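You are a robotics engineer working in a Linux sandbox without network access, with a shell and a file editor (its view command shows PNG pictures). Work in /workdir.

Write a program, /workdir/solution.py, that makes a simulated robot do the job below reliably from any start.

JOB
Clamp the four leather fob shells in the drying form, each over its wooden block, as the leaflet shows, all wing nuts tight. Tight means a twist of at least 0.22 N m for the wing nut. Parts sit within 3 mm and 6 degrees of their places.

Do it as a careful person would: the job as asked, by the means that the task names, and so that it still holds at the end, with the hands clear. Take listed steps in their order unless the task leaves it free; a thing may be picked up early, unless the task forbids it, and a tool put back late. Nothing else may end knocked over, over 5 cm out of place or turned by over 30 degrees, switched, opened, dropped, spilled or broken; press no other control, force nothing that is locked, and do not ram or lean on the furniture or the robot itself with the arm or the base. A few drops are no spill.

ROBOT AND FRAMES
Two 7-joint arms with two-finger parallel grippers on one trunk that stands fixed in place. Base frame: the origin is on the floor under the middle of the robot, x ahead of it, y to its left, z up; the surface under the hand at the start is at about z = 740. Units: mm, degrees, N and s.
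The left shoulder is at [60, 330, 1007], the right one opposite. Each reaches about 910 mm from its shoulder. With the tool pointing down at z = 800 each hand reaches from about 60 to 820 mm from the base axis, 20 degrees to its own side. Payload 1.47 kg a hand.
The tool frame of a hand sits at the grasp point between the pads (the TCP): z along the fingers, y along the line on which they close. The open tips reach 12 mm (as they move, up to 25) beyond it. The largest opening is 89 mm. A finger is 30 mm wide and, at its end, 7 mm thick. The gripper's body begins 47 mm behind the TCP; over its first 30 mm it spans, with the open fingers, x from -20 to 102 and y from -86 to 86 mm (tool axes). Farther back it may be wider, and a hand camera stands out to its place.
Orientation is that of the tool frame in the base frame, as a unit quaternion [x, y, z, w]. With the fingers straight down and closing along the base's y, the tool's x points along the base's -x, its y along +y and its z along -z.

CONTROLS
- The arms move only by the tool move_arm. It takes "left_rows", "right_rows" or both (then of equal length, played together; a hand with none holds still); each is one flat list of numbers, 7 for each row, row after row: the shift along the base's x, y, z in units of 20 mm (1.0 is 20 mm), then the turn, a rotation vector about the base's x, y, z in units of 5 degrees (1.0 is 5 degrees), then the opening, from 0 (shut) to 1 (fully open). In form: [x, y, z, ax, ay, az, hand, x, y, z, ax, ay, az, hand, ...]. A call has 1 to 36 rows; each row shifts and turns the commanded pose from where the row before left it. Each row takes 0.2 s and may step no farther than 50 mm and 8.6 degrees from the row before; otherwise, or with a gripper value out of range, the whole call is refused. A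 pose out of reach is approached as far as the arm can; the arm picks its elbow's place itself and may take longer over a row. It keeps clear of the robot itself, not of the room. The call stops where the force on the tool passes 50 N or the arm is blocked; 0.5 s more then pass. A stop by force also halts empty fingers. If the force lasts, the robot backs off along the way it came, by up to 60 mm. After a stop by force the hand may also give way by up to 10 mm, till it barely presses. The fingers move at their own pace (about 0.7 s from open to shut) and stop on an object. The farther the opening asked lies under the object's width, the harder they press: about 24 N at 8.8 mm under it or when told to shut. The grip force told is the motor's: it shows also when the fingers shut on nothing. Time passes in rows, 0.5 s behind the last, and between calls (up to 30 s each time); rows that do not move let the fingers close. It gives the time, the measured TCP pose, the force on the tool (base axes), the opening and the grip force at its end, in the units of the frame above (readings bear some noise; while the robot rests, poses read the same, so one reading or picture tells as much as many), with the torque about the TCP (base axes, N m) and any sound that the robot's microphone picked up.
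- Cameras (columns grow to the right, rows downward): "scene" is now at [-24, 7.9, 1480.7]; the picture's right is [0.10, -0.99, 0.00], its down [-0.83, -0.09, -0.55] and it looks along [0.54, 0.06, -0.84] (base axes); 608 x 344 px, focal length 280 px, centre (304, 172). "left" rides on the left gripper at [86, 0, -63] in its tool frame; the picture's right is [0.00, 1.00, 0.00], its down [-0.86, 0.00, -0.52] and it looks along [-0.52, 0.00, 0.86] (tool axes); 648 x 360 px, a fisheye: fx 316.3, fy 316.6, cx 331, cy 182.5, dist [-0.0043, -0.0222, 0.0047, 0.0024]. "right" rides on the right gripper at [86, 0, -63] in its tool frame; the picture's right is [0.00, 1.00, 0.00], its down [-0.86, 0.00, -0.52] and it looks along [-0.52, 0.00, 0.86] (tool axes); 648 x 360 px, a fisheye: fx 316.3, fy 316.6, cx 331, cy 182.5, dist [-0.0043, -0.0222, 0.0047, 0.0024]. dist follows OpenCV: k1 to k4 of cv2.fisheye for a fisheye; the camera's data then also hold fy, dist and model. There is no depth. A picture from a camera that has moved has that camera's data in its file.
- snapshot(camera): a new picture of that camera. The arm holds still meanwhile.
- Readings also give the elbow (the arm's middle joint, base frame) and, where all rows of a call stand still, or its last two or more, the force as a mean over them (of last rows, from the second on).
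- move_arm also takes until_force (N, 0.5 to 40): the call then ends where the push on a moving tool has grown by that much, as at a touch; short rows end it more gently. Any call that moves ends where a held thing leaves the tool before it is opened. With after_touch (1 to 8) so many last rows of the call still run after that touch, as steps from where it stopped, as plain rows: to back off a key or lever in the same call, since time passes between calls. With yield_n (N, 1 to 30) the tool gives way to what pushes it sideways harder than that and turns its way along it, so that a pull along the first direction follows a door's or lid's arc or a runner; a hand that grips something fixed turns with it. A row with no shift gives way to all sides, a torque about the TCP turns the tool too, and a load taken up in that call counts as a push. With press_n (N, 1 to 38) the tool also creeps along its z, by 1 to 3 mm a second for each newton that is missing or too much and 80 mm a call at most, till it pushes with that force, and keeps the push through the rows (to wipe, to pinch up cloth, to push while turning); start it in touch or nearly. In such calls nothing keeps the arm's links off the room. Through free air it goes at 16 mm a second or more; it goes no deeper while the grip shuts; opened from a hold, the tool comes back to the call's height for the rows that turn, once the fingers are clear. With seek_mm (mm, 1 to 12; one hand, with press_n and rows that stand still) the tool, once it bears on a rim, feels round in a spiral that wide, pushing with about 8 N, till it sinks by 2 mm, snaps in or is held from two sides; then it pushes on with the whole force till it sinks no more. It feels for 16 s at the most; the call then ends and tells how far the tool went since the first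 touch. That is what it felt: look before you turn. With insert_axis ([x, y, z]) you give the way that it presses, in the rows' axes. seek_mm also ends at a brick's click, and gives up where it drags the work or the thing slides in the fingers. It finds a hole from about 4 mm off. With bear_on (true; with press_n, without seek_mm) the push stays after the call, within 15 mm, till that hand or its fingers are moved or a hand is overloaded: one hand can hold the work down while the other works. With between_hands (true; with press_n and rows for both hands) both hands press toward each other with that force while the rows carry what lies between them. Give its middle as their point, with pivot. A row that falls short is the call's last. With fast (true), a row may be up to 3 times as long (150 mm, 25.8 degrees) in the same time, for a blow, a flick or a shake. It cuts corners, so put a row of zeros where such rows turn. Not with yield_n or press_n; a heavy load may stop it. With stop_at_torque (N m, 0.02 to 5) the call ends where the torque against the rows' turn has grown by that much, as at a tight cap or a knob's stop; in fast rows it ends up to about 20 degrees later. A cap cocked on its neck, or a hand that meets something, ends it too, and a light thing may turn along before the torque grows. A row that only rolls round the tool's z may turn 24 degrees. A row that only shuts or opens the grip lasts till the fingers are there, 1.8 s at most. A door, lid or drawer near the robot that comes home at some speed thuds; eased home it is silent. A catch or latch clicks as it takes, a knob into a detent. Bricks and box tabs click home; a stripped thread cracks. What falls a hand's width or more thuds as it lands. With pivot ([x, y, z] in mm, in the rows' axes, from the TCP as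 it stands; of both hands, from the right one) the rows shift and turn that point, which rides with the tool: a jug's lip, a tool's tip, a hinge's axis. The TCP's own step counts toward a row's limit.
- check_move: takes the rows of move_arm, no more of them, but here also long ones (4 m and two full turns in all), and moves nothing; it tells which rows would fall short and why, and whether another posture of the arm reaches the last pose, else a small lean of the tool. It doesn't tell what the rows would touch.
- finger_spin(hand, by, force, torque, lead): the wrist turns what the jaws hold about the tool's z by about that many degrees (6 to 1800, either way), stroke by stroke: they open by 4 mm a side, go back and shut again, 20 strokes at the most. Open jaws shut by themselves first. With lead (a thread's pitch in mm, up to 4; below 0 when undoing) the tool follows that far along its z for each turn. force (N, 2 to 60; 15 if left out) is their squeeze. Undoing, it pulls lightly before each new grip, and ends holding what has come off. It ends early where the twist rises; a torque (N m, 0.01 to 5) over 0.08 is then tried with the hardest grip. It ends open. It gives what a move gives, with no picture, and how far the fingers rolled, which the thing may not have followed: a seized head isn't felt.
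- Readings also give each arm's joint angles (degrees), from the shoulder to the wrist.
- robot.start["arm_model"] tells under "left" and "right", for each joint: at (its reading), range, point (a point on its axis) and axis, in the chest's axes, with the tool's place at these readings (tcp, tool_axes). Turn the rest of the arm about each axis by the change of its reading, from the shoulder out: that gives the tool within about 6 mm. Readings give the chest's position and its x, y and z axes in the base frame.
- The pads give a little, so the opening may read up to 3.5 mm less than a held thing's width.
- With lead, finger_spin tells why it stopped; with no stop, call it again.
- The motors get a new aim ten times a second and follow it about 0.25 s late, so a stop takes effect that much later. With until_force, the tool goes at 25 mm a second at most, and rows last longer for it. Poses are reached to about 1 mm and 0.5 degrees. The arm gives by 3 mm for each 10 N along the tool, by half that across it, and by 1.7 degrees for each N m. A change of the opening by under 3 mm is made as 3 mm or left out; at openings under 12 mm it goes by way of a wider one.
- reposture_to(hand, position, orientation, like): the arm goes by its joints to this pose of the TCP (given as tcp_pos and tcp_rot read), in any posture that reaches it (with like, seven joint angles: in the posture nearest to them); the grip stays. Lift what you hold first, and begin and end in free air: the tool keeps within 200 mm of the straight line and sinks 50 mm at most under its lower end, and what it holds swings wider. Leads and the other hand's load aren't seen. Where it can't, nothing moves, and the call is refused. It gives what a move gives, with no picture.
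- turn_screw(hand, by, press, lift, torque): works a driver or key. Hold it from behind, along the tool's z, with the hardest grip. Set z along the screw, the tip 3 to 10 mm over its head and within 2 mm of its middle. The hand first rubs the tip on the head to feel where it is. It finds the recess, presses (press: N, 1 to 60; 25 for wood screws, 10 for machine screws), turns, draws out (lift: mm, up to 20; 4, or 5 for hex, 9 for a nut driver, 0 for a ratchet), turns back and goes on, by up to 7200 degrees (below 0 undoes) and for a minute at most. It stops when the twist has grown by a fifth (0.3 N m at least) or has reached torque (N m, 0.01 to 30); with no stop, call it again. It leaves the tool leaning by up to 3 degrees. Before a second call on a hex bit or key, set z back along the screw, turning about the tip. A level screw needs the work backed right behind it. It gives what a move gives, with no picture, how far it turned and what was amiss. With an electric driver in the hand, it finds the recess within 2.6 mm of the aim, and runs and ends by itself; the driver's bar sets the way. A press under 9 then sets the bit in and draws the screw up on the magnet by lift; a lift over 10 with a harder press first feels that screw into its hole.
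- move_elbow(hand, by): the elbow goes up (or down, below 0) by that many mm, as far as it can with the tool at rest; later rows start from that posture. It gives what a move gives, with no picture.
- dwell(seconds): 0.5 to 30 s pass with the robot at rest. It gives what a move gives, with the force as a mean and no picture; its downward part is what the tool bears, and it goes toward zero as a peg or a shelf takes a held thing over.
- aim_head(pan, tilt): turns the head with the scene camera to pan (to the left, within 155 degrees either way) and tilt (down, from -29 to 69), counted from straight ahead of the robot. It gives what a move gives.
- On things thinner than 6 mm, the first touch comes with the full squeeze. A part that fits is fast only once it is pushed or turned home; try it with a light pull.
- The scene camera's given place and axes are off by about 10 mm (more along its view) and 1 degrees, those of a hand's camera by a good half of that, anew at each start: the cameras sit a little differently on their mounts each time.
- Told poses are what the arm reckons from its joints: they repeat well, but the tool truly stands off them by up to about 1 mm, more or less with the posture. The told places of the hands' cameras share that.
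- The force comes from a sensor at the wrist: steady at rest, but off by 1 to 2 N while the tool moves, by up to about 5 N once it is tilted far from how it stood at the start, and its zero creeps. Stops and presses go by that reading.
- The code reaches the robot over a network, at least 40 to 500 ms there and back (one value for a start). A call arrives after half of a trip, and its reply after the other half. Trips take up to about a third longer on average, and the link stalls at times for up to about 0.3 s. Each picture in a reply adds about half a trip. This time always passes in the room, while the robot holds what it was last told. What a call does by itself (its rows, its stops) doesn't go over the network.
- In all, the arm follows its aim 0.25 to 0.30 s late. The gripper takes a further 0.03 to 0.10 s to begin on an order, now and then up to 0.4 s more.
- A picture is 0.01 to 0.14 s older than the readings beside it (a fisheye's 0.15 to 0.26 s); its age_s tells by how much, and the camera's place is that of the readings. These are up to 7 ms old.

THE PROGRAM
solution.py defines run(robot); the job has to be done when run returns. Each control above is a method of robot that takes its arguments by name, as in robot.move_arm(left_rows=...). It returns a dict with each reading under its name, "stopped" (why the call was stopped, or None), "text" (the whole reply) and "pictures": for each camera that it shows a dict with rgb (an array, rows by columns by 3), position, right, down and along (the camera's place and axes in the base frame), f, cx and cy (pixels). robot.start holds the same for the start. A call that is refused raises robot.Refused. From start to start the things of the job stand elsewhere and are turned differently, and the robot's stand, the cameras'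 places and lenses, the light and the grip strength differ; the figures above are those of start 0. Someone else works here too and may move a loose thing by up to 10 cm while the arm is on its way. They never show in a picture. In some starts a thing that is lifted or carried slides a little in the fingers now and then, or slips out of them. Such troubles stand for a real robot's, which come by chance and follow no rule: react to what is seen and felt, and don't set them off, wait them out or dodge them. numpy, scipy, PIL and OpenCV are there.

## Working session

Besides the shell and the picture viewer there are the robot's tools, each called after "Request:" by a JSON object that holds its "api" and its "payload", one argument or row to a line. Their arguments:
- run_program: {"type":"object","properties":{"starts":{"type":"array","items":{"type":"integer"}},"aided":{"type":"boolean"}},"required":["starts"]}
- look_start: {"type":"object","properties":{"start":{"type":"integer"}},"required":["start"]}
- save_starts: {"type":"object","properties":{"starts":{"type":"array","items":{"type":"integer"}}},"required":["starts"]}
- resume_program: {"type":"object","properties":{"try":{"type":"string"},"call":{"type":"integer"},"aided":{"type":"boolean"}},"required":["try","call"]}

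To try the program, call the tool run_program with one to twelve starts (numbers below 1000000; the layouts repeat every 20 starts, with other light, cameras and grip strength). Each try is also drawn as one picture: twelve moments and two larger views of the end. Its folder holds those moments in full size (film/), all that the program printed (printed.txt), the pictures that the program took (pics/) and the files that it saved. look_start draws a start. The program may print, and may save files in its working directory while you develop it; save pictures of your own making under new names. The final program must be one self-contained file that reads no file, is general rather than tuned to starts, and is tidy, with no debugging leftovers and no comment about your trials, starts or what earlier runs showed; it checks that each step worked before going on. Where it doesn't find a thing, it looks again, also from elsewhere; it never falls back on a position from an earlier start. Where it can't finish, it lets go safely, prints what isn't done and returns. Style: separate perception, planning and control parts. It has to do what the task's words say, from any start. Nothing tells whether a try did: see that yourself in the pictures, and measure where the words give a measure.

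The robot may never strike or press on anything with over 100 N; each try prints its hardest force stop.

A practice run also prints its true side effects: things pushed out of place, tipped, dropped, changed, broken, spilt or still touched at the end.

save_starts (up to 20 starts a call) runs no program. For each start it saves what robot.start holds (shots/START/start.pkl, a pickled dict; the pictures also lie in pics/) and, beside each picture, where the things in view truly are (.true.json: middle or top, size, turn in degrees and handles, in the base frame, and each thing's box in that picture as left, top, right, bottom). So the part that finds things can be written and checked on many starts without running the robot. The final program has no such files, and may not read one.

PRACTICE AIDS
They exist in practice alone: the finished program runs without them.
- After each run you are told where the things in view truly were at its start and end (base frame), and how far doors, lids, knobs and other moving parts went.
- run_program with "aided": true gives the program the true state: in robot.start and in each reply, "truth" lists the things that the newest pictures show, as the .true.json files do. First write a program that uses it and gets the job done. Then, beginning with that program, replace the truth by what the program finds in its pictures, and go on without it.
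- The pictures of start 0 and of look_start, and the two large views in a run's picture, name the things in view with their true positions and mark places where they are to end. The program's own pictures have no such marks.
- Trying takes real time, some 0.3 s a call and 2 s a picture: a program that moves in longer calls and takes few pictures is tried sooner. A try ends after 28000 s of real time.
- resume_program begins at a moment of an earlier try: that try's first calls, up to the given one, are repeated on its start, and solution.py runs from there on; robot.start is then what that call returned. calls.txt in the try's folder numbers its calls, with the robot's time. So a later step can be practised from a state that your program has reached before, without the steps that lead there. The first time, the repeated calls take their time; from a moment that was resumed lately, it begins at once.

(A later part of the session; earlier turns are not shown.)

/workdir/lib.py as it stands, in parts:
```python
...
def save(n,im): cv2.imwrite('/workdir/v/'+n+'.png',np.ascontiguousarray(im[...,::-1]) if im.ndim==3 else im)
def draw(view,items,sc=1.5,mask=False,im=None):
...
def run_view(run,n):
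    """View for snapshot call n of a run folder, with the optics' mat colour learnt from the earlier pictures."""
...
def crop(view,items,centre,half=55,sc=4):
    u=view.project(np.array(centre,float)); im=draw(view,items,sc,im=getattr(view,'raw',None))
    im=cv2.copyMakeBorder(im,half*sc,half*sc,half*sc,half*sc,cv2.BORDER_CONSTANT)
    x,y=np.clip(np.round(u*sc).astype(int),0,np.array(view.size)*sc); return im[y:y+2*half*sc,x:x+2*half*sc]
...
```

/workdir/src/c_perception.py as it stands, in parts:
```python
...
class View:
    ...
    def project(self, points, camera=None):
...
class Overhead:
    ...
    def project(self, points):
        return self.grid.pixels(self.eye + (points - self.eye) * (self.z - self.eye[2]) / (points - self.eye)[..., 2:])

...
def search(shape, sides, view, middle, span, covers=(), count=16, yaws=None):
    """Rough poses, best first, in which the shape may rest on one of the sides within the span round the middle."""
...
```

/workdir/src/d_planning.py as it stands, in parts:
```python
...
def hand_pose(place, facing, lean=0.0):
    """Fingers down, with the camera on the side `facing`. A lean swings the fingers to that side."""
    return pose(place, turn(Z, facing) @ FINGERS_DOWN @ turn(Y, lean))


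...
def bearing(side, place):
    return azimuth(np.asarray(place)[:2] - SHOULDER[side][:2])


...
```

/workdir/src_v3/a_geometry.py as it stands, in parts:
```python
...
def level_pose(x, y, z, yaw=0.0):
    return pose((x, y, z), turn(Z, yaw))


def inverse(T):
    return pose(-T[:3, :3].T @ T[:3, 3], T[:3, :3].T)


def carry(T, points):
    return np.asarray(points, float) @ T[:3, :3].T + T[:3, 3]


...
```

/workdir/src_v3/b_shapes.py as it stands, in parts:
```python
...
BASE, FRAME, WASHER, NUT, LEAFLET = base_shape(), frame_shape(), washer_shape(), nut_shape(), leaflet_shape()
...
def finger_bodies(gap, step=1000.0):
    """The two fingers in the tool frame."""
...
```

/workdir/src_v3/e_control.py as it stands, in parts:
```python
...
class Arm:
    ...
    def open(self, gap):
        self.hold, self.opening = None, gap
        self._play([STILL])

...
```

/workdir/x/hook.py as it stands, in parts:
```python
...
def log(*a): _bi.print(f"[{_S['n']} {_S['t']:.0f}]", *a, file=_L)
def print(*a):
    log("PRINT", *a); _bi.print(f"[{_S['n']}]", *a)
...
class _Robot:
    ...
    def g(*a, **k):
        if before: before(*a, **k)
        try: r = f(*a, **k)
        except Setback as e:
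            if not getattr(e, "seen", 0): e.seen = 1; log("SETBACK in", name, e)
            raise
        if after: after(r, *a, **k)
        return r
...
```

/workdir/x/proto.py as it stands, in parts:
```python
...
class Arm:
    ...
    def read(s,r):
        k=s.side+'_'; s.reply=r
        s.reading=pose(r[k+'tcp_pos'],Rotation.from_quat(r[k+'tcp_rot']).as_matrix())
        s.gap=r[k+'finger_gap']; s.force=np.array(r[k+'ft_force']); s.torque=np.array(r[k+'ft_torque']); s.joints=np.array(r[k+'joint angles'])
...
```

```bash
cd /workdir; grep -v '   \. \| miss \| bias \| form True\| stud ' runs/017_start149/log.txt | awk -F'[][ ]' '$2>=578' | cut -c1-190 | grep -v 'spot $\|== \|PRINT Try' | head -70;  awk -F'[][ ]' '$2>=526 && $2<=533' runs/017_start149/log.txt | sed 's/ q \[.*sw [-0-9]*//' | cut -c1-200; awk -F'[][ ]' '$2>=544 && $2<=550' runs/017_start149/log.txt | sed 's/ q \[.*sw [-0-9]*//' | cut -c1-200
```

```text
[578 904] identify wing nut c[ 690.3 -217.8  751.1] yaw 12.2 tilt 0.0 q1.00 d1.00 v1.00 -> wing nut c[ 690.  -228.   751.3] yaw 9.9 tilt 0.4 q0.62 d0.80 v1.00  TRUE brass washer [599.0, -35.
[578 904] grasp right [ 690.  -227.9  772.6] tw 91 ln 0 w 38.0/54 cost 0.1 det 0
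[583 914] INJECT drop wing nut [621.9 -81.1 800.8]
[586 917] SETBACK in insert the wing nut slipped out of the fingers
[595 932] spot wing nut [663. -71. 747.] t90 m0.78
[595 932] spot wing nut [603. -40. 772.] t94 m0.54; wing nut [521. -70. 772.] t128 m0.47
[595 932] SETBACK in choose_grasp a wing nut is out of reach
[601 940] spot wing nut [ 459. -259.  756.] t4 m0.77; wing nut [655. -78. 751.] t86 m0.51
[601 940] spot wing nut [595. -60. 777.] t6 m0.47; wing nut [657. -84. 777.] t117 m0.46
[603 944] spot wing nut [661. -70. 749.] t97 m0.81; wing nut [641. -60. 750.] t124 m0.65
[603 944] spot wing nut [506. -51. 774.] t90 m0.56; wing nut [607. -39. 772.] t96 m0.56; wing nut [631. -66. 774.] t127 m0.53; wing nut [543.  71. 778.] t176 m0.45
[603 944] SETBACK in choose_grasp a wing nut is out of reach
[609 952] spot wing nut [662. -71. 750.] t91 m0.75; wing nut [640. -64. 751.] t120 m0.58
[609 952] spot wing nut [507. -52. 775.] t93 m0.50; wing nut [610. -44. 778.] t111 m0.49
[609 952] SETBACK in choose_grasp a wing nut is out of reach
[615 960] spot wing nut [661. -70. 750.] t95 m0.76; wing nut [640. -61. 750.] t122 m0.60
[615 960] spot wing nut [611. -28. 755.] t98 m0.61; wing nut [506. -51. 774.] t88 m0.51
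[615 960] SETBACK in choose_grasp a wing nut is out of reach
[621 968] spot wing nut [662. -70. 749.] t98 m0.77; wing nut [640. -63. 749.] t121 m0.65
[621 968] spot wing nut [610. -31. 762.] t131 m0.54; wing nut [515. -50. 774.] t103 m0.50
[621 968] SETBACK in choose_grasp a wing nut is out of reach
[627 977] spot wing nut [663. -70. 749.] t97 m0.75; wing nut [641. -60. 749.] t126 m0.63
[627 977] spot wing nut [629. -66. 775.] t128 m0.56; wing nut [609. -44. 783.] t82 m0.51; wing nut [507. -51. 775.] t98 m0.51
[627 977] SETBACK in choose_grasp a wing nut is out of reach
[633 985] spot wing nut [662. -72. 750.] t92 m0.76; wing nut [643. -60. 751.] t123 m0.49
[633 985] spot wing nut [516. -49. 770.] t89 m0.50; wing nut [607. -40. 767.] t95 m0.50
[633 985] SETBACK in choose_grasp a wing nut is out of reach
[639 993] spot wing nut [662. -71. 750.] t90 m0.78; wing nut [640. -64. 750.] t124 m0.57
[639 993] spot wing nut [607. -38. 785.] t87 m0.57; wing nut [507. -50. 773.] t89 m0.49
[639 993] SETBACK in choose_grasp a wing nut is out of reach
[645 1001] spot wing nut [661. -69. 749.] t95 m0.77; wing nut [641. -59. 748.] t122 m0.63
[645 1001] spot wing nut [607. -32. 769.] t100 m0.59; wing nut [628. -64. 774.] t128 m0.53; wing nut [506. -50. 773.] t93 m0.52
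[645 1001] SETBACK in choose_grasp a wing nut is out of reach
[651 1010] spot wing nut [661. -70. 751.] t95 m0.78; wing nut [642. -59. 749.] t123 m0.61
[651 1010] spot wing nut [611. -31. 760.] t126 m0.58; wing nut [506. -50. 774.] t91 m0.52; wing nut [629. -59. 782.] t76 m0.50
[651 1010] SETBACK in choose_grasp a wing nut is out of reach
[657 1018] spot wing nut [662. -71. 750.] t93 m0.78; wing nut [642. -60. 748.] t121 m0.63
[657 1018] spot wing nut [609. -32. 768.] t97 m0.58; wing nut [639. -72. 774.] t32 m0.55; wing nut [507. -50. 773.] t88 m0.50
[657 1018] SETBACK in choose_grasp a wing nut is out of reach
[663 1026] spot wing nut [662. -70. 749.] t90 m0.78; wing nut [641. -60. 751.] t120 m0.57
[663 1026] spot wing nut [504. -46. 775.] t122 m0.55; wing nut [606. -40. 774.] t91 m0.52
[663 1026] PRINT Stopping, as a wing nut could not be fitted.
[665 1032] PRINT Not done: 4 of 4 wing nuts not fitted.
[665 1032] PRINT Not done: 4 of 4 wing nuts not tightened.
[665 1032] END real 1903.3261694908142
[526 811]    . snapshot left
[526 811] bias [0.99, 0.41, 0.35, -0.01, -0.02, 0.17]
[526 811] identify wing nut c[396.4 -93.  748.4] yaw -61.5 tilt 90.0 q1.00 d1.00 v1.00 -> wing nut c[395.7 -91.3 749. ] yaw -62.0 tilt 90.3 q0.75 d0.80 v1.00  TRUE brass washer [510.0, -44.0, 771.0] y
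[526 811] grasp left [403.5 -87.2 765.6] tw 79 ln 0 w 37.5/54 cost 60.3 det 1
[526 811] == take real 1595
[527 814]    . move_arm l 4  [403.3 -87.9 787.3] tw 78.5 ln 0.2 gap 53.8 F [0.2, -0.1, 0.3] T [0.02, 0.02, -0.01] 
[528 816]    . move_arm l 8 {'until_force': 5} [402.9 -86.8 764.6] tw 78.6 ln 0.3 gap 53.8 F [0.1, -0.2, 0.3] T [0.03, 0.03, -0.01] 
[529 817]    . move_arm l 1  [403.7 -87.2 765. ] tw 78.4 ln 0.3 gap 37.1 F [0.2, -0.1, 0.5] T [0.0, 0.02, -0.01] 
[530 818]    . move_arm l 3  [403.1 -87.4 790.1] tw 78.5 ln 0.3 gap 37.1 F [0.2, 0.0, -0.3] T [0.0, 0.02, -0.01] 
[530 818] == put_down wing nut [108.  45.] real 1604
[531 822]    . move_arm l 11  [387.2 -13.5 782.1] tw 81.1 ln 62.5 gap 37.1 F [0.3, 0.1, 0.4] T [-0.05, 0.07, 0.01] 
[532 823]    . move_elbo l 0 {'hand': 'left', 'by': 150} [387.7 -13.6 782.2] tw 81.5 ln 62.4 gap 0.0 F [0.5, -0.1, 0.3] T [-0.03, 0.07, 0.05] 
[532 823] SETBACK in follow the wing nut slipped out of the fingers
[532 823] PRINT Trying again, as the wing nut slipped out of the fingers.
[532 823] == recover wing nut [108.  45.] real 1612
[533 824]    . move_arm l 1  [387.7 -13.5 782.1] tw 81.5 ln 62.4 gap 10.9 F [0.2, 0.0, 0.5] T [-0.04, 0.06, 0.02] 
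[544 844]    . move_arm l 8  [342.4 -15.4 786.4] tw -134.7 ln 0.0 gap 54.1 F [0.1, -0.4, 0.3] T [0.05, 0.01, 0.0] 
[544 844] miss [ 0.8  0.6  0.3 -0.  -0.  -0.3]
[545 846]    . move_arm l 8 {'until_force': 5} [344.  -14.3 765.1] tw -135.4 ln 0.1 gap 54.1 F [0.0, -0.3, 0.5] T [0.03, -0.01, -0.01] 
[546 848]    . move_arm l 1  [343.8 -14.3 765.2] tw -135.3 ln 0.0 gap 37.1 F [0.0, -0.1, 0.4] T [0.02, -0.01, 0.0] 
[547 849]    . move_arm l 3  [343.4 -14.1 789.9] tw -135.3 ln 0.0 gap 37.1 F [0.0, -0.3, -0.2] T [0.04, -0.01, -0.01] 
[547 849] == put_down wing nut [108.  45.] real 1648
[548 853]    . move_arm l 14  [361.8 -14.8 790.2] tw -42.7 ln 0.2 gap 37.1 F [-0.1, -0.3, 0.1] T [0.04, -0.03, -0.01] 
[549 854]    . move_arm l 14  [367.9 -14.4 789.6] tw -9.3 ln 0.3 gap 0.0 F [0.1, -0.2, 0.1] T [0.03, 0.0, -0.01] stopped in row 5 (left hand): the held thing left the tool; the commanded pose is now t
[549 854] SETBACK in follow the wing nut slipped out of the fingers
[549 854] PRINT Trying again, as the wing nut slipped out of the fingers.
[549 854] == recover wing nut [108.  45.] real 1658
[550 855]    . move_arm l 1  [367.9 -14.4 789.7] tw -9.4 ln 0.3 gap 10.9 F [-0.1, -0.3, 0.3] T [0.04, -0.01, -0.01] 
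```

```bash
cd /workdir; cat > t54.py <<'E'
import glob,re,collections
st=collections.defaultdict(collections.Counter)
for f in sorted(glob.glob('runs/01[2-9]*/log.txt')+glob.glob('runs/0[2-9]*/log.txt')):
    L=open(f).read().split('\n'); cur=None; name=tl=g=None; inj=False
    def close(res):
        global cur
        if cur: 
            st[cur][res]+=1
            if res!='ok' and not inj: print(f[5:17],where,cur,res)
        cur=None
    for l in L:
        m=re.search(r'identify .*-> ([a-z ]+) c\[.*?tilt ([\d.]+)',l)
        if m: name,tl=m[1],float(m[2])
        m=re.search(r'grasp \w+ .* ln (\d+) w .* det (\d)',l)
        if m: g=(int(m[1]),int(m[2]))
        if 'INJECT drop' in l: cur=None
        if '== take' in l:
            close('ok'); where=l.split(']')[0]; cur=(name.split()[-1] if name else '?','up' if tl<10 else 'tilted' if tl<35 else 'side' if tl<135 else 'over','lean' if g[0]>10 else 'straight',g[1])
        if 'SETBACK' in l: close(l.split('SETBACK in ')[1][:60])
        if '== examine' in l or '== install' in l: close('ok')
for k in sorted(st): print(k,dict(st[k]))
E
python3 t54.py
```

```text
012_start27/ [228 428 ('washer', 'tilted', 'straight', 0) insert the washer does not go into its place
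012_start27/ [294 528 ('washer', 'up', 'straight', 0) insert the washer cannot be fitted as it is held
013_start100 [230 406 ('washer', 'up', 'straight', 0) insert the washer does not go into its place
013_start100 [322 522 ('nut', 'side', 'lean', 1) take the fingers closed to 26 mm, not 38 mm
013_start100 [334 548 ('nut', 'side', 'lean', 1) take the fingers closed to 26 mm, not 38 mm
013_start100 [346 573 ('nut', 'side', 'lean', 1) take the fingers closed to 26 mm, not 38 mm
013_start100 [358 598 ('nut', 'side', 'lean', 2) take the fingers closed to 15 mm, not 38 mm
013_start100 [370 624 ('nut', 'side', 'lean', 1) take the fingers closed to 0 mm, not 38 mm
013_start100 [382 646 ('nut', 'side', 'straight', 3) take the fingers closed to 16 mm, not 22 mm
013_start100 [393 663 ('nut', 'side', 'lean', 1) take the fingers closed to 20 mm, not 38 mm
013_start100 [405 682 ('nut', 'side', 'lean', 1) follow the wing nut slipped out of the fingers
013_start100 [418 703 ('nut', 'side', 'lean', 1) take the fingers closed to 26 mm, not 38 mm
013_start100 [430 727 ('nut', 'side', 'lean', 1) take the fingers closed to 26 mm, not 38 mm
013_start101 [59 172 ('block', 'up', 'straight', 0) follow the left arm fell short (out of reach)
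013_start102 [302 509 ('nut', 'side', 'lean', 1) take the fingers closed to 27 mm, not 38 mm
013_start102 [527 902 ('nut', 'side', 'straight', 3) take the fingers closed to 12 mm, not 22 mm
013_start103 [445 763 ('nut', 'side', 'straight', 1) follow the right arm fell short (stopped in row 36 (right ha
013_start103 [460 798 ('nut', 'side', 'lean', 1) take the fingers closed to 26 mm, not 38 mm
013_start103 [472 820 ('nut', 'side', 'lean', 1) take the fingers closed to 0 mm, not 38 mm
013_start103 [484 840 ('nut', 'side', 'lean', 1) take the fingers closed to 27 mm, not 38 mm
013_start103 [496 862 ('nut', 'side', 'lean', 1) take something is under the fingers
013_start103 [506 881 ('nut', 'side', 'lean', 1) take the fingers closed to 27 mm, not 38 mm
013_start103 [518 903 ('nut', 'side', 'lean', 1) take the fingers closed to 0 mm, not 38 mm
013_start104 [82 196 ('block', 'up', 'straight', 0) follow the oval block slipped out of the fingers
013_start105 [59 143 ('block', 'up', 'straight', 0) follow the oval block slipped out of the fingers
013_start105 [175 337 ('shell', 'tilted', 'lean', 0) follow the oval shell slipped out of the fingers
013_start105 [243 506 ('shell', 'side', 'straight', 1) take something is under the fingers
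013_start105 [254 535 ('shell', 'side', 'straight', 1) take the fingers closed to 0 mm, not 77 mm
013_start105 [284 597 ('shell', 'up', 'straight', 0) follow the left arm fell short (out of reach)
013_start108 [862 1464 ('nut', 'over', 'straight', 2) follow the wing nut slipped out of the fingers
013_start108 [876 1497 ('nut', 'up', 'straight', 0) follow the wing nut slipped out of the fingers
013_start108 [892 1522 ('nut', 'up', 'straight', 0) follow the left arm fell short (stopped in row 3 (left hand)
013_start108 [911 1555 ('nut', 'up', 'straight', 0) insert the form was not seen
013_start109 [636 1314 ('nut', 'side', 'lean', 1) follow the wing nut slipped out of the fingers
013_start109 [651 1349 ('nut', 'side', 'lean', 1) take the fingers closed to 0 mm, not 38 mm
013_start109 [663 1372 ('nut', 'side', 'lean', 1) take the fingers closed to 26 mm, not 38 mm
013_start109 [675 1395 ('nut', 'side', 'lean', 1) take the fingers closed to 26 mm, not 38 mm
013_start110 [450 955 ('nut', 'side', 'lean', 1) take the fingers closed to 26 mm, not 38 mm
013_start110 [463 993 ('nut', 'side', 'lean', 1) take the fingers closed to 0 mm, not 38 mm
015_start112 [579 1057 ('nut', 'up', 'straight', 0) follow the wing nut slipped out of the fingers
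015_start114 [401 649 ('nut', 'tilted', 'lean', 0) follow the left arm fell short
015_start114 [416 678 ('nut', 'up', 'straight', 0) follow the left arm fell short
015_start114 [436 720 ('nut', 'up', 'straight', 0) follow the left arm fell short
015_start114 [492 835 ('nut', 'tilted', 'lean', 0) follow the left arm fell short
015_start117 [56 129 ('block', 'up', 'straight', 0) follow the oval block slipped out of the fingers
015_start117 [541 845 ('nut', 'tilted', 'lean', 0) take the fingers closed to 0 mm, not 38 mm
015_start120 [334 560 ('nut', 'side', 'straight', 1) take the fingers closed to 20 mm, not 38 mm
015_start120 [348 586 ('nut', 'side', 'straight', 1) follow the wing nut slipped out of the fingers
015_start125 [225 386 ('shell', 'up', 'straight', 0) insert the square shell does not go into its place
015_start125 [268 484 ('shell', 'up', 'straight', 0) insert the square shell does not go into its place
015_start125 [309 584 ('shell', 'up', 'lean', 0) insert the square shell does not go into its place
017_start142 [75 154 ('block', 'up', 'straight', 0) follow the oval block slipped out of the fingers
017_start142 [458 715 ('washer', 'up', 'straight', 0) take the fingers closed to 0 mm, not 24 mm
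017_start142 [472 733 ('washer', 'up', 'straight', 0) take the fingers closed to 0 mm, not 24 mm
017_start142 [500 775 ('washer', 'up', 'straight', 0) take the fingers closed to 0 mm, not 24 mm
017_start144 [292 528 ('washer', 'up', 'straight', 0) insert the washer does not go into its place
017_start147 [172 339 ('shell', 'up', 'straight', 0) follow the left arm was stopped in row 3 (left hand): the he
017_start147 [205 401 ('shell', 'up', 'straight', 0) follow the square shell slipped out of the fingers
017_start149 [398 607 ('washer', 'up', 'lean', 0) take the fingers closed to 0 mm, not 24 mm
017_start149 [412 629 ('washer', 'side', 'lean', 0) take the fingers closed to 0 mm, not 24 mm
017_start149 [424 649 ('washer', 'tilted', 'lean', 0) take the fingers closed to 0 mm, not 24 mm
017_start149 [459 706 ('washer', 'up', 'straight', 0) insert the washer does not go into its place
017_start149 [526 811 ('nut', 'side', 'straight', 1) follow the wing nut slipped out of the fingers
017_start149 [543 840 ('nut', 'side', 'straight', 1) follow the wing nut slipped out of the fingers
017_start151 [79 166 ('block', 'tilted', 'lean', 0) take the fingers closed to 9 mm, not 57 mm
017_start151 [708 1266 ('washer', 'up', 'straight', 0) insert the washer does not go into its place
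017_start151 [932 1648 ('nut', 'side', 'straight', 1) take the fingers closed to 0 mm, not 37 mm
017_start154 [63 141 ('block', 'up', 'straight', 0) follow the oval block slipped out of the fingers
017_start154 [640 1029 ('nut', 'up', 'straight', 0) follow the right arm was stopped in row 12 (right hand): the
('block', 'over', 'lean', 1) {'ok': 2}
('block', 'tilted', 'lean', 0) {'ok': 26, 'take the fingers closed to 9 mm, not 57 mm': 1}
('block', 'tilted', 'straight', 0) {'ok': 4}
('block', 'up', 'lean', 0) {'ok': 10}
('block', 'up', 'straight', 0) {'ok': 111, 'follow the left arm fell short (out of reach)': 1, 'follow the oval block slipped out of the fingers': 5}
('frame', 'up', 'straight', 0) {'ok': 36}
('nut', 'over', 'straight', 2) {'follow the wing nut slipped out of the fingers': 1}
('nut', 'side', 'lean', 1) {'ok': 9, 'take the fingers closed to 26 mm, not 38 mm': 9, 'take the fingers closed to 0 mm, not 38 mm': 5, 'take the fingers closed to 20 mm, not 38 mm': 1, 'follow the wing nut slipped out of the fingers': 2, 'take the fingers closed to 27 mm, not 38 mm': 3, 'take something is under the fingers': 1}
('nut', 'side', 'lean', 2) {'take the fingers closed to 15 mm, not 38 mm': 1}
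('nut', 'side', 'lean', 3) {'ok': 1}
('nut', 'side', 'straight', 1) {'ok': 50, 'follow the right arm fell short (stopped in row 36 (right ha': 1, 'take the fingers closed to 20 mm, not 38 mm': 1, 'follow the wing nut slipped out of the fingers': 3, 'take the fingers closed to 0 mm, not 37 mm': 1}
('nut', 'side', 'straight', 2) {'ok': 3}
('nut', 'side', 'straight', 3) {'take the fingers closed to 16 mm, not 22 mm': 1, 'take the fingers closed to 12 mm, not 22 mm': 1, 'ok': 5}
('nut', 'tilted', 'lean', 0) {'ok': 1, 'follow the left arm fell short': 2, 'take the fingers closed to 0 mm, not 38 mm': 1}
('nut', 'up', 'lean', 0) {'ok': 6}
('nut', 'up', 'straight', 0) {'ok': 82, 'follow the wing nut slipped out of the fingers': 2, 'follow the left arm fell short (stopped in row 3 (left hand)': 1, 'insert the form was not seen': 1, 'follow the left arm fell short': 2, 'follow the right arm was stopped in row 12 (right hand): the': 1}
('nut', 'up', 'straight', 1) {'ok': 1}
('shell', 'side', 'straight', 1) {'take something is under the fingers': 1, 'take the fingers closed to 0 mm, not 77 mm': 1}
('shell', 'tilted', 'lean', 0) {'ok': 18, 'follow the oval shell slipped out of the fingers': 1}
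('shell', 'tilted', 'straight', 0) {'ok': 1}
('shell', 'up', 'lean', 0) {'ok': 16, 'insert the square shell does not go into its place': 1}
('shell', 'up', 'straight', 0) {'ok': 115, 'follow the left arm fell short (out of reach)': 1, 'insert the square shell does not go into its place': 2, 'follow the left arm was stopped in row 3 (left hand): the he': 1, 'follow the square shell slipped out of the fingers': 1}
('washer', 'side', 'lean', 0) {'take the fingers closed to 0 mm, not 24 mm': 1}
('washer', 'tilted', 'lean', 0) {'take the fingers closed to 0 mm, not 24 mm': 1}
('washer', 'tilted', 'straight', 0) {'insert the washer does not go into its place': 1}
('washer', 'up', 'lean', 0) {'ok': 10, 'take the fingers closed to 0 mm, not 24 mm': 1}
('washer', 'up', 'straight', 0) {'ok': 133, 'insert the washer cannot be fitted as it is held': 1, 'insert the washer does not go into its place': 4, 'take the fingers closed to 0 mm, not 24 mm': 3}
```

```bash
cd /workdir; grep -v ' miss \| bias \| form True\| stud ' runs/017_start142/log.txt | awk -F'[][ ]' '$2>=444 && $2<=476' | sed 's/ q \[.*sw [-0-9]*//' | cut -c1-215; ls runs/017_start142/pics | tail -20; tail -5 runs/017_start142/calls.txt | cut -c1-200
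```

```text
[444 695]    . move_arm r 10  [ 506.4 -277.5  967. ] tw -96.6 ln 18.1 gap 88.8 F [-0.2, -0.1, 0.0] T [-0.01, -0.01, 0.02] 
[445 695]    . snapshot right
[445 695] spot washer [ 412. -101.  745.] t4 m0.48
[445 695] == survey [ 308.6 -288.1  755.9]
[446 698]    . move_arm r 6  [ 307.9 -297.5  965.2] tw -97.8 ln 18.1 gap 88.8 F [-0.1, -0.2, -0.1] T [0.01, 0.0, 0.02] 
[447 698]    . snapshot right
[447 698] spot 
[447 698] == survey [467.1 130.1 755.7]
[448 702]    . move_arm r 11  [ 345.2 -194.   965.8] tw -64.9 ln 17.9 gap 88.8 F [-0.3, 0.0, 0.3] T [-0.01, -0.01, 0.04] 
[449 705]    . move_arm r 11  [403.9 -31.6 965.9] tw -13.2 ln 17.9 gap 88.8 F [-0.1, 0.5, 0.5] T [-0.06, 0.0, 0.01] 
[450 707]    . move_arm r 10  [465.5 140.6 964.9] tw 40.8 ln 18.0 gap 88.8 F [-0.1, 0.0, 0.0] T [0.02, -0.03, 0.01] 
[451 707]    . snapshot right
[451 707] spot 
[451 707] spot washer [407.  97. 768.] t3 m0.58
[451 707] == survey [268.2 109.8 755.7]
[452 710]    . move_arm r 6  [267.  120.4 966.4] tw 24.6 ln 18.0 gap 88.8 F [0.1, -0.2, 0.0] T [0.06, 0.01, 0.01] 
[453 710]    . snapshot right
[453 710] spot washer [ 411. -110.  747.] t9 m0.65
[453 710] == examine washer [108. -45.] real 1177
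[453 710] grasp right [406.8  98.7 789.1] tw -1 ln 2 w 24.2/40 cost 17.4 det 0
[454 713]    . move_arm r 7  [456.2  42.7 831.7] tw 6.4 ln 0.3 gap 88.8 F [-0.1, -0.4, -0.1] T [0.05, 0.01, 0.01] 
[455 714]    . move_elbo r 0 {'hand': 'right', 'by': 150} [456.4  43.1 832. ] tw 6.4 ln 0.3 gap 88.8 F [-0.2, 0.2, 0.0] T [-0.03, -0.04, 0.02] 
[456 714]    . snapshot right
[457 715]    . move_arm r 3  [399.2  92.1 833.3] tw -1.5 ln 0.3 gap 88.8 F [-0.1, -0.2, 0.0] T [0.04, 0.0, 0.01] 
[458 715]    . snapshot right
[458 715] identify washer c[406.7  98.  767.6] yaw 19.6 tilt 1.9 q0.96 d0.75 v1.00 -> washer c[406.   97.9 767.8] yaw 19.5 tilt 1.9 q0.94 d0.44 v1.00  TRUE brass washer [408.0, 98.0, 771.0] yaw 112.0 tilt 0
[458 715] grasp right [406.3  98.5 789.3] tw -2 ln 2 w 24.2/40 cost 17.5 det 0
[458 715] == take real 1189
[459 719]    . move_arm r 4  [406.5  99.2 801. ] tw -1.6 ln 1.8 gap 40.5 F [-0.3, -0.4, -0.2] T [0.05, -0.05, 0.0] 
[460 720]    . move_arm r 4 {'until_force': 5} [405.   99.9 797.4] tw -1.8 ln 1.8 gap 40.5 F [-0.8, -0.1, 1.2] T [0.0, -0.04, 0.01] stopped in row 4 (right hand): the force on the tool changed by as much as was aske
[461 721]    . move_arm r 2  [405.2  98.9 798.2] tw -1.7 ln 1.8 gap 40.5 F [-0.1, -0.1, 0.1] T [0.02, 0.01, 0.02] 
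[462 722]    . move_arm r 1  [405.1  99.  798.2] tw -1.7 ln 1.8 gap 0.0 F [-0.2, -0.2, 0.4] T [0.04, -0.02, 0.02] 
[462 722] SETBACK in take the fingers closed to 0 mm, not 24 mm
[462 722] PRINT Trying again, as the fingers closed to 0 mm, not 24 mm.
[462 722] == recover washer [108. -45.] real 1213
[463 723]    . move_arm r 1  [405.2  99.  798.2] tw -1.7 ln 1.8 gap 10.8 F [-0.2, -0.2, 0.1] T [0.04, -0.01, 0.02] 
[464 725]    . move_arm r 5  [405.2  99.  843.6] tw -1.7 ln 1.8 gap 10.8 F [-0.2, -0.4, 0.2] T [0.05, -0.02, 0.02] 
[465 726]    . move_arm r 4  [479.2  35.4 922.5] tw 8.3 ln 15.1 gap 88.8 F [-0.3, 0.5, 0.2] T [-0.06, -0.05, 0.0] 
[466 726]    . snapshot right
[466 726] == survey [406.6  98.4 843.2]
[467 729]    . move_arm r 7  [405.1  96.1 907.1] tw 38.7 ln 17.7 gap 88.8 F [-0.1, 0.0, -0.5] T [0.04, 0.0, 0.01] 
[468 729]    . snapshot right
[468 729] spot 
[468 729] spot washer [408.  98. 767.] t3 m0.58
[468 729] == examine washer [108. -45.] real 1223
[468 729] grasp right [407.6  97.6 793.3] tw 89 ln 25 w 24.2/40 cost 19.6 det 0
[469 731]    . move_arm r 8  [460.2 149.3 832.7] tw 89.6 ln 0.3 gap 88.8 F [-0.1, -0.4, 0.0] T [0.04, 0.0, 0.03] 
[470 731]    . snapshot right
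[471 733]    . move_arm r 3  [410.9  92.4 833.3] tw 88.9 ln 0.3 gap 88.8 F [0.1, -0.1, -0.1] T [0.03, 0.02, 0.01] 
[472 733]    . snapshot right
[472 733] identify washer c[406.   97.9 767.8] yaw 19.5 tilt 1.9 q0.94 d0.44 v1.00 -> washer c[407.8  98.6 770.5] yaw 15.8 tilt 1.4 q0.74 d0.61 v1.00  TRUE brass washer [408.0, 99.0, 771.0] yaw 111.0 tilt 0
[472 733] grasp right [407.5  98.3 792. ] tw 85 ln 1 w 24.2/40 cost 4.1 det 0
[472 733] == take real 1232
[473 736]    . move_arm r 4  [406.8  98.1 803.4] tw 85.0 ln 1.2 gap 40.5 F [-0.2, -0.1, 0.0] T [0.0, -0.01, 0.01] 
[474 738]    . move_arm r 4 {'until_force': 5} [406.7  99.  795.9] tw 84.4 ln 2.0 gap 40.5 F [0.1, -0.1, 0.8] T [0.01, 0.0, 0.02] stopped in row 4 (right hand): the force on the tool changed by as much as was asked;
[475 739]    . move_arm r 2  [406.   98.5 797. ] tw 84.4 ln 1.8 gap 40.5 F [-0.1, -0.3, 0.2] T [0.04, -0.01, 0.02] 
[476 740]    . move_arm r 1  [406.4  98.3 797.3] tw 84.4 ln 1.4 gap 0.0 F [0.0, -0.2, 0.4] T [0.04, 0.0, 0.01] 
[476 740] SETBACK in take the fingers closed to 0 mm, not 24 mm
[476 740] PRINT Trying again, as the fingers closed to 0 mm, not 24 mm.
[476 740] == recover washer [108. -45.] real 1271
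639_left.json
639_left.png
645_right.json
645_right.png
651_left.json
651_left.png
654_right.json
654_right.png
658_left.json
658_left.png
662_right.json
662_right.png
665_left.json
665_left.png
669_right.json
669_right.png
673_left.json
673_left.png
675_left.json
675_left.png
618 975.0 s move_arm
619 975.1 s snapshot
620 976.5 s move_arm
621 976.5 s snapshot
622 980.0 s move_arm
```

```bash
cd /workdir; grep -v '   \. \| miss \| bias \| form True\| stud ' runs/017_start151/log.txt | awk -F'[][ ]' '$2>=255 && $2<=530' | cut -c1-200 | grep -v 'spot $\|== \(ex\|ta\|ins\|rec\|sur\)\|PRINT Try' | head -90
```

```text
[259 450] INJECT drop oval shell [460.4 159.8 799.7]
[262 454] SETBACK in insert the oval shell slipped out of the fingers
[268 462] spot oval shell [433.   0. 764.] t0 m0.79
[270 465] spot oval shell [433.   1. 764.] t1 m0.75
[272 469] spot oval shell [433.   2. 765.] t1 m0.77; oval shell [457. 160. 768.] t25 m0.56
[281 487] spot oval shell [433.   2. 763.] t1 m0.81
[334 603] grasp left [446.3 157.4 784.2] tw 16 ln 15 w 63.0/71 cost 44.7 det 0
[339 610] identify oval shell c[456.8 160.3 767.8] yaw 82.0 tilt 25.2 q0.84 d0.15 v0.93 -> None  TRUE oval leather shell [467.0, 161.0, 777.0] yaw 82.0 tilt 31
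[341 617] spot oval shell [433.   1. 764.] t0 m0.83
[343 621] spot oval shell [433.   1. 763.] t1 m0.76
[345 624] spot oval shell [433.   2. 764.] t1 m0.76; oval shell [456. 160. 768.] t26 m0.56
[354 643] spot oval shell [433.   2. 763.] t1 m0.80
[410 761] grasp left [445.8 157.4 783.9] tw 16 ln 16 w 63.0/71 cost 47.5 det 0
[415 769] identify oval shell c[456.5 160.3 767.7] yaw 81.8 tilt 26.1 q0.85 d0.15 v0.93 -> None  TRUE oval leather shell [467.0, 161.0, 777.0] yaw 82.0 tilt 31
[417 773] spot oval shell [433.   1. 764.] t0 m0.82
[419 777] spot oval shell [433.   1. 764.] t1 m0.76
[421 780] spot oval shell [433.   2. 764.] t2 m0.75; oval shell [457. 160. 767.] t26 m0.54
[430 800] spot oval shell [433.   2. 763.] t0 m0.80
[486 921] grasp left [450.5 156.3 780.8] tw 16 ln 26 w 63.0/71 cost 55.5 det 0
[492 929] identify oval shell c[456.5 159.7 766.7] yaw 81.9 tilt 25.9 q0.80 d0.18 v0.93 -> oval shell c[466.4 161.2 778.6] yaw 82.3 tilt 30.9 q0.83 d0.23 v1.00  TRUE oval leather shell [467.0, 161.0, 
[492 929] grasp left [475.2 151.5 795.6] tw 104 ln 31 w 40.8/57 cost 1.0 det 0
[496 939] INJECT base [-55.9  54.    0.    0.    0.    2.2]
[498 942] held [-0.6  0.5  0.2  0.8 -1.9  1.1] q0.94 d0.64 v0.67 [450.6 142.1 797.5]  TRUE oval leather shell [451.0, 142.0, 797.0] yaw 87.0 tilt 0
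[498 942] form False [0. 0. 0. 0.] [414.2  99.  755. ] yaw -92.2 tilt 0.0 q0.14 v0.20
[502 950] held [-0.1  0.1 -0.   0.3 -0.1 -0.2] q0.94 d0.52 v0.67 [509.1  87.3 798.7]  TRUE oval leather shell [510.0, 87.0, 798.0] yaw 85.0 tilt 2
[508 956] held [-0.1  0.   0.1  2.6 -0.8  0.1] q0.84 d0.70 v0.68 [508.6  86.8 765.5]  TRUE oval leather shell [509.0, 87.0, 765.0] yaw 85.0 tilt 0
[508 956] lower True [ 0.6 -0.4  1.7 -0.6  3.1 -0.5]
[511 960] home True oval shell [ 0.6  0.3  0.4 -0.3  0.5 -0.9] m0.76  TRUE oval form block [508.0, 87.0, 763.0] yaw 85.0 tilt 0
[511 960] grasp left [345.5 414.5 772.7] tw 71 ln 1 w 39.0/55 cost 9.6 det 0
[515 964] identify square shell c[345.7 414.2 753.1] yaw 87.6 tilt 1.0 q0.99 d0.60 v1.00 -> square shell c[346.3 414.4 754.5] yaw 87.2 tilt 0.7 q0.95 d0.45 v1.00  TRUE square leather shell [347.0, 414
[515 964] grasp left [346.  414.4 774.2] tw 71 ln 1 w 39.0/55 cost 9.6 det 0
[520 975] INJECT drop square shell [393.1 253.  799.2]
[523 978] SETBACK in insert the square shell slipped out of the fingers
[527 983] spot square shell [394. 253. 756.] t3 m0.78
[527 983] grasp left [395.2 254.  775.8] tw 94 ln 3 w 39.0/55 cost 3.5 det 0
```

```bash
cd /workdir; grep -n 'INJECT\|install\|home\|SETBACK' runs/017_start142/log.txt | awk -F'[][ ]' '$2>=330' | cut -c1-200 | head -30; ls runs/017_start149; ls runs/017_start149/pics | grep png | tail -4 ; ls runs/017_start149/look*.pk | wc -l;  ls runs/017_start149/pics/*t.png | wc -l; python3 - <<'E'
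import cv2,glob,numpy as np
f=sorted(glob.glob('/workdir/runs/017_start149/pics/*t.png'))
cv2.imwrite('/workdir/v/a.png',np.hstack([cv2.imread(x) for x in f[-2:]]))
E
```

```text
611:[338 540] home True frame [ 0.   0.  -0.   0.  -0.3 -0. ] m0.89  TRUE clamp frame [476.0, 30.0, 778.0] yaw -84.0 tilt 0
615:[340 542] home True frame [-0.1 -0.  -0.1  0.2 -0.2 -0. ] m0.84  TRUE clamp frame [476.0, 30.0, 778.0] yaw -84.0 tilt 0
617:[340 542] == install washer [108.  45.] real 799
638:[351 561] INJECT drop washer [ 493.6 -152.8  802.2]
643:[354 565] SETBACK in insert the washer slipped out of the fingers
689:[379 600] home True washer [-0.8  0.2 -0.4 -0.2 -0.2 -0.4] m0.71  TRUE brass washer [532.0, -72.0, 771.0] yaw 60.0 tilt 180
690:[379 600] == install washer [-108.  -45.] real 893
706:[388 612] INJECT drop washer [411.3  96.4 801.6]
711:[391 615] SETBACK in insert the washer slipped out of the fingers
756:[415 648] home True washer [ 0.1  0.  -0.8 -0.4  0.  -0.6] m0.62  TRUE brass washer [421.0, 134.0, 771.0] yaw 121.0 tilt 0
757:[415 648] == install washer [108. -45.] real 1087
776:[424 664] INJECT drop washer [ 402.6 -108.2  802.4]
780:[427 667] SETBACK in insert the washer slipped out of the fingers
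852:[462 722] SETBACK in take the fingers closed to 0 mm, not 24 mm
878:[476 740] SETBACK in take the fingers closed to 0 mm, not 24 mm
937:[503 782] SETBACK in take the fingers closed to 0 mm, not 24 mm
985:[526 811] home True washer [-0.5 -1.1 -0.3 -0.2  0.2  0.8] m0.73  TRUE brass washer [442.0, -81.0, 771.0] yaw 2.0 tilt 180
986:[526 811] == install washer [-108.   45.] real 1482
calls.txt
film
film.png
log.txt
look111.pk
look113.pk
look115.pk
look117.pk
look119.pk
look12.pk
look121.pk
look134.pk
look136.pk
look140.pk
look142.pk
look144.pk
look146.pk
look15.pk
look152.pk
look155.pk
look158.pk
look161.pk
look163.pk
look17.pk
look170.pk
look172.pk
look174.pk
look179.pk
look182.pk
look184.pk
look187.pk
look189.pk
look202.pk
look204.pk
look206.pk
look208.pk
look211.pk
look213.pk
look226.pk
look228.pk
look230.pk
look232.pk
look238.pk
look24.pk
look243.pk
look246.pk
look248.pk
look250.pk
look256.pk
look260.pk
look263.pk
look265.pk
look267.pk
look27.pk
look273.pk
look277.pk
look280.pk
look282.pk
look284.pk
look286.pk
look29.pk
look298.pk
look300.pk
look302.pk
look308.pk
look31.pk
look311.pk
look314.pk
look316.pk
look321.pk
look323.pk
look329.pk
look333.pk
look336.pk
look338.pk
look340.pk
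look346.pk
look351.pk
look354.pk
look356.pk
look358.pk
look37.pk
look371.pk
look373.pk
look375.pk
look384.pk
look39.pk
look390.pk
look393.pk
look396.pk
look398.pk
look408.pk
look41.pk
look410.pk
look412.pk
look420.pk
look422.pk
look424.pk
look43.pk
look433.pk
look438.pk
look440.pk
look452.pk
look455.pk
look457.pk
look459.pk
look466.pk
look475.pk
look483.pk
look485.pk
look487.pk
look49.pk
look495.pk
look500.pk
look503.pk
look505.pk
look507.pk
look509.pk
look51.pk
look524.pk
look526.pk
look53.pk
look536.pk
look539.pk
look541.pk
look543.pk
look55.pk
look553.pk
look555.pk
look562.pk
look564.pk
look57.pk
look576.pk
look578.pk
look59.pk
look590.pk
look595.pk
look599.pk
look601.pk
look603.pk
look607.pk
look609.pk
look613.pk
look615.pk
look619.pk
look621.pk
look625.pk
look627.pk
look631.pk
look633.pk
look637.pk
look639.pk
look643.pk
look645.pk
look649.pk
look651.pk
look655.pk
look657.pk
look661.pk
look663.pk
look71.pk
look73.pk
look75.pk
look77.pk
look86.pk
look9.pk
look90.pk
look93.pk
look96.pk
look98.pk
pics
printed.txt
solution.py
709_right.png
711_right.png
715_right.png
717_right.png
166
168
```

View /workdir/v/a.png

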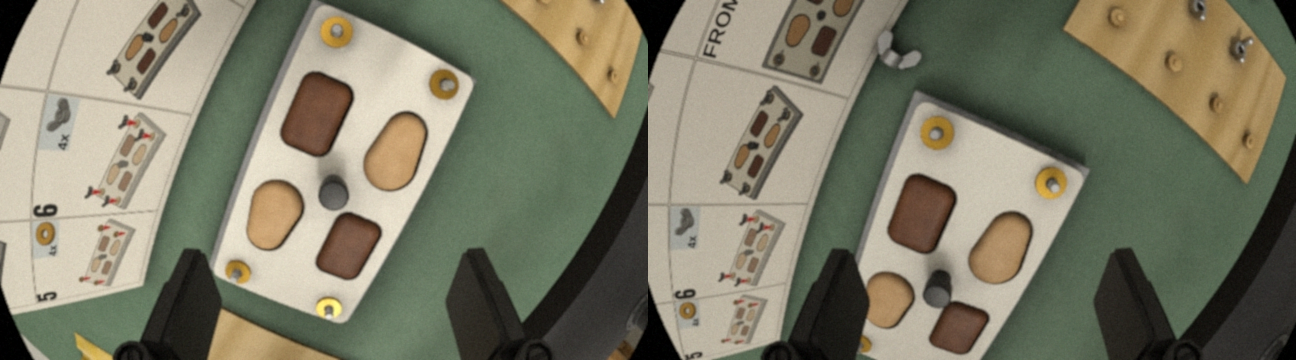

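```bash
cd /workdir; cat > t55.py <<'E'
from lib import *
ims=[]
for n in (458,472):
    v=run_view('017_start142',n); 
    T=level_pose(408,98.5,769)
    tool=hand_pose((406.7,99,795.9),bearing('right',(406.7,99))+(84.4 if n==472 else -1.8))
    im=crop(v,[(WASHER,T)],T[:3,3],130,2.5.__int__())
    im=draw(v,[(WASHER,T)],2,im=v.raw)
    for b in finger_bodies(40)[::3]:
        q=carry(tool,b); q=q[q[:,2]<780]
        cv2.polylines(im,[cv2.convexHull((v.project(q)*2).astype(np.int32))],True,(255,0,0),1)
    ims.append(im[60:660,350:1000]); print(carry(inverse(v.meta['base']),T[:3,3]))
save('a',np.hstack(ims))
E
python3 t55.py; grep -v '   \. \| miss \| bias \| form True\| stud ' runs/017_start142/log.txt | awk -F'[][ ]' '$2>=476' | cut -c1-200 | grep -v 'spot $\|== \(ex\|ta\|ins\|rec\|sur\)\|PRINT Try' | head -60
```

```text
[-74.56 -62.02  13.3 ]
[-73.79 -62.77  12.88]
[476 740] SETBACK in take the fingers closed to 0 mm, not 24 mm
[482 747] spot washer [408.  97. 767.] t3 m0.58
[482 747] grasp right [ 409.  -107.1  771.5] tw -2 ln 23 w 24.2/40 cost 22.6 det 0
[486 752] identify washer c[ 411.  -110.   746.8] yaw -0.0 tilt 8.8 q0.70 d0.85 v0.61 -> None  TRUE brass washer [406.0, -105.0, 752.0] yaw -65.0 tilt 115
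[489 759] spot washer [533. -72. 769.] t2 m0.69
[492 766] spot washer [408.  96. 769.] t4 m0.57
[494 768] spot washer [ 412. -116.  745.] t8 m0.50
[494 768] spot washer [407.  98. 769.] t6 m0.80
[496 771] spot washer [ 410. -109.  747.] t8 m0.59
[496 771] grasp right [405.2 100.  790.2] tw 10 ln 6 w 24.2/40 cost 7.8 det 0
[500 775] identify washer c[406.6  98.2 768.8] yaw 1.8 tilt 6.1 q0.95 d0.59 v1.00 -> washer c[409.5  99.1 772.9] yaw 13.6 tilt 4.7 q0.77 d0.44 v1.00  TRUE brass washer [408.0, 98.0, 771.0] yaw 110.0 t
[500 775] grasp right [408.2  97.9 794.4] tw 53 ln 5 w 24.1/40 cost 3.1 det 0
[503 782] SETBACK in take the fingers closed to 0 mm, not 24 mm
[509 789] spot washer [366.  96. 740.] t2 m0.97
[509 789] spot washer [369. 100. 756.] t12 m0.87; washer [422. 135. 767.] t1 m0.86
[509 789] grasp right [365.5  95.9 761.5] tw -21 ln 2 w 24.2/40 cost 4.7 det 0
[513 794] identify washer c[366.3  95.9 740. ] yaw 3.2 tilt 2.3 q0.98 d0.97 v1.00 -> washer c[366.5  94.9 741.1] yaw 6.6 tilt 1.1 q0.93 d0.81 v1.00  TRUE brass washer [366.0, 95.0, 742.0] yaw 33.0 til
[513 794] grasp right [366.1  95.  762.7] tw -48 ln 1 w 24.2/40 cost 2.9 det 0
[519 803] held [ 0.   0.1  0.1 -0.1 -0.7  0.3] q0.98 d0.77 v0.78 [433.3 -76.9 807.3]  TRUE brass washer [432.0, -76.0, 807.0] yaw 1.0 tilt 179
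[523 808] held [-0.  -0.   0.   0.1  0.6  0.3] q0.85 d0.47 v0.76 [443.  -81.  770.7]  TRUE brass washer [442.0, -81.0, 771.0] yaw 2.0 tilt 180
[523 808] lower True [-0.2 -0.   0.3 -0.2 -0.5 -0.3]
[526 811] home True washer [-0.5 -1.1 -0.3 -0.2  0.2  0.8] m0.73  TRUE brass washer [442.0, -81.0, 771.0] yaw 2.0 tilt 180
[526 811] grasp right [408.3  97.9 794.4] tw -37 ln 5 w 24.2/40 cost 2.8 det 0
[530 814] identify washer c[409.5  99.1 772.9] yaw 13.6 tilt 4.7 q0.77 d0.44 v1.00 -> None  TRUE brass washer [421.0, 134.0, 771.0] yaw 121.0 tilt 0
[532 819] grasp left [ 411.2 -104.3  771.8] tw -70 ln 32 w 24.2/40 cost 22.8 det 0
[540 831] identify washer c[ 410.4 -109.1  746.7] yaw -1.3 tilt 7.8 q0.65 d0.77 v0.63 -> None  TRUE brass washer [406.0, -105.0, 752.0] yaw -65.0 tilt 115
[543 837] spot washer [534. -71. 769.] t2 m0.56
[546 843] spot washer [421. 136. 769.] t0 m0.76
[549 849] spot washer [444. -80. 768.] t2 m0.80
[567 882] spot washer [700. 549. 745.] t4 m0.53
[577 901] spot washer [493. 565. 745.] t1 m0.51
[597 936] spot washer [566. 565. 746.] t3 m0.45
[604 947] spot washer [482. 596. 747.] t9 m0.49
[615 968] grasp left [701.6 550.3 766.2] tw 32 ln 4 w 24.2/40 cost 17.6 det 0
[621 976] == withdraw real 1685
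[622 980] PRINT Not done: 1 of 4 washers not fitted.
[622 980] PRINT Not done: 4 of 4 wing nuts not fitted.
[622 980] PRINT Not done: 4 of 4 wing nuts not tightened.
[622 980] Traceback (most recent call last):
[622 980] END real 1688.3367500305176
```

View /workdir/v/a.png

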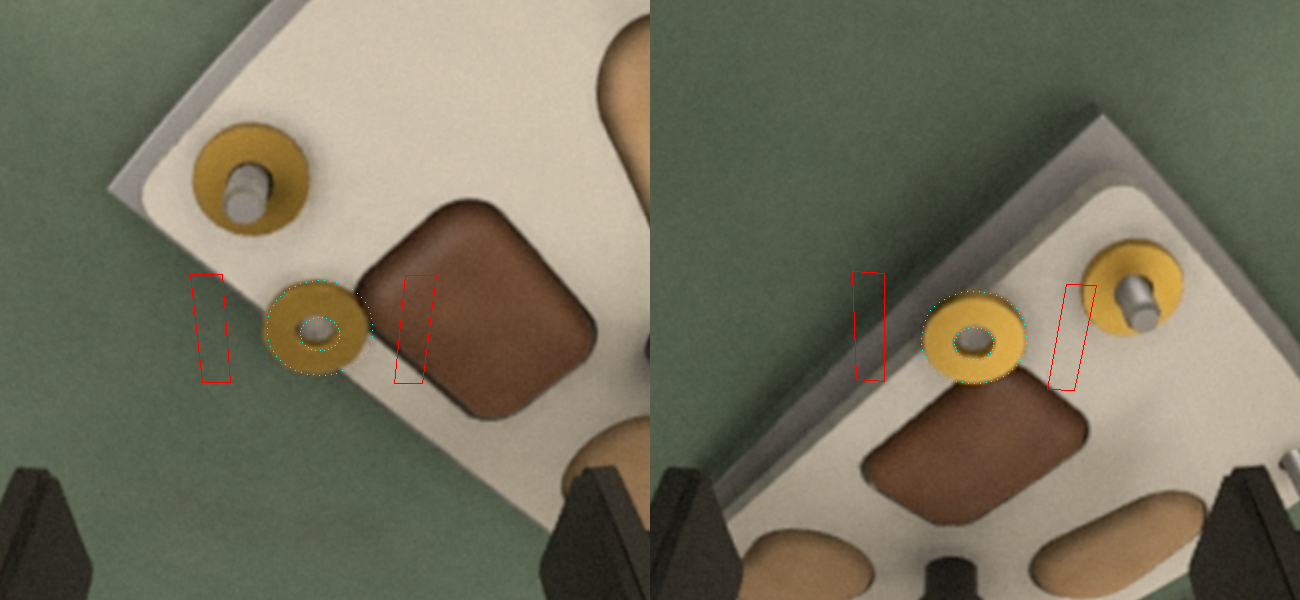

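```bash
cd /workdir; for s in 144 145 146 147 148 154; do echo "== $s"; python3 - $s <<'E'
import re,sys
out=[];last=[];idle=0
for l in open(f'runs/017_start{sys.argv[1]}/log.txt'):
    m=re.search(r'strain (\S+) -> (\S+)',l)
    if m: last.append(float(m[2]))
    m=re.search(r'wrung (\S+)',l)
    if m: out.append(f"{m[1]}°/{last[-1]:.2f}"); last=[]
print(' | '.join(' '.join(out[i:i+4]) for i in range(0,len(out),4)))
E
tail -2 runs/017_start$s/log.txt | cut -c1-100; done
```

```text
== 144
45°/0.36 56°/0.36 60°/0.41 57°/0.40 | 8°/0.41 43°/0.39 10°/0.49 34°/0.45 | 8°/0.43 20°/0.39 10°/0.67 13°/0.38 | 8°/0.53 9°/0.39 11°/0.66 7°/0.40
[982 1685]    . move_arm l 11  [376.5 477.3 979.7] tw 0.0 ln 0.2 gap 16.0 F [-1.0, 1.0, 0.6] T [-0.1
[982 1685] END real 5366.698723077774
== 145
41°/0.40 64°/0.39 75°/0.42 59°/0.41 | 16°/0.52 26°/0.36 10°/0.64 23°/0.38 | 9°/0.46 18°/0.38 12°/0.72 10°/0.35
[925 1556]    . move_arm l 12  [397.6 421.  978.3] tw -0.0 ln 0.1 gap 16.1 F [0.2, -0.4, 0.5] T [0.0
[925 1556] END real 5026.5919370651245
== 146
30°/0.40 70°/0.36 56°/0.38 65°/0.42 | 8°/0.41 41°/0.44 10°/0.54 27°/0.37 | 7°/0.49 16°/0.36 11°/0.65 7°/0.37
[900 1566] miss [ 0.8 -0.8 -0.   0.   0.3  0.2]
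[900 1566] END real 5469.079553604126
== 147
34°/0.40 78°/0.45 53°/0.46 64°/0.44 | 8°/0.39 38°/0.67 12°/0.68 27°/0.53 | 9°/0.49 8°/0.57 16°/0.79 7°/0.48
[926 1715]    . move_arm l 11  [377.4 478.3 979.1] tw 0.0 ln 0.2 gap 16.1 F [-0.5, -0.2, 0.1] T [0.0
[926 1715] END real 5561.435001373291
== 148
45°/0.42 67°/0.37 60°/0.36 61°/0.39 | 6°/0.37 47°/0.45 10°/0.47 31°/0.42 | 8°/0.44 24°/0.37 11°/0.69 7°/0.36 | 9°/0.47 8°/0.42 9°/0.55 21°/0.47 | 8°/0.58 16°/0.38 12°/0.67 8°/0.39
[981 1510] miss [ 0.8 -0.9  0.4 -0.2  0.1 -0.2]
[981 1510] END real 5326.184476852417
== 154
38°/0.37 65°/0.39 54°/0.41 75°/0.40 | 10°/0.40 46°/0.38 10°/0.58 28°/0.42 | 9°/0.50 18°/0.38 11°/0.69 11°/0.37 | 9°/0.54 10°/0.38 10°/0.67 11°/0.38
[1004 1593]    . move_arm l 11  [377.5 478.1 979.1] tw -0.3 ln 0.3 gap 16.0 F [0.1, 0.2, 0.0] T [0.0
[1004 1593] END real 5573.501353979111
```

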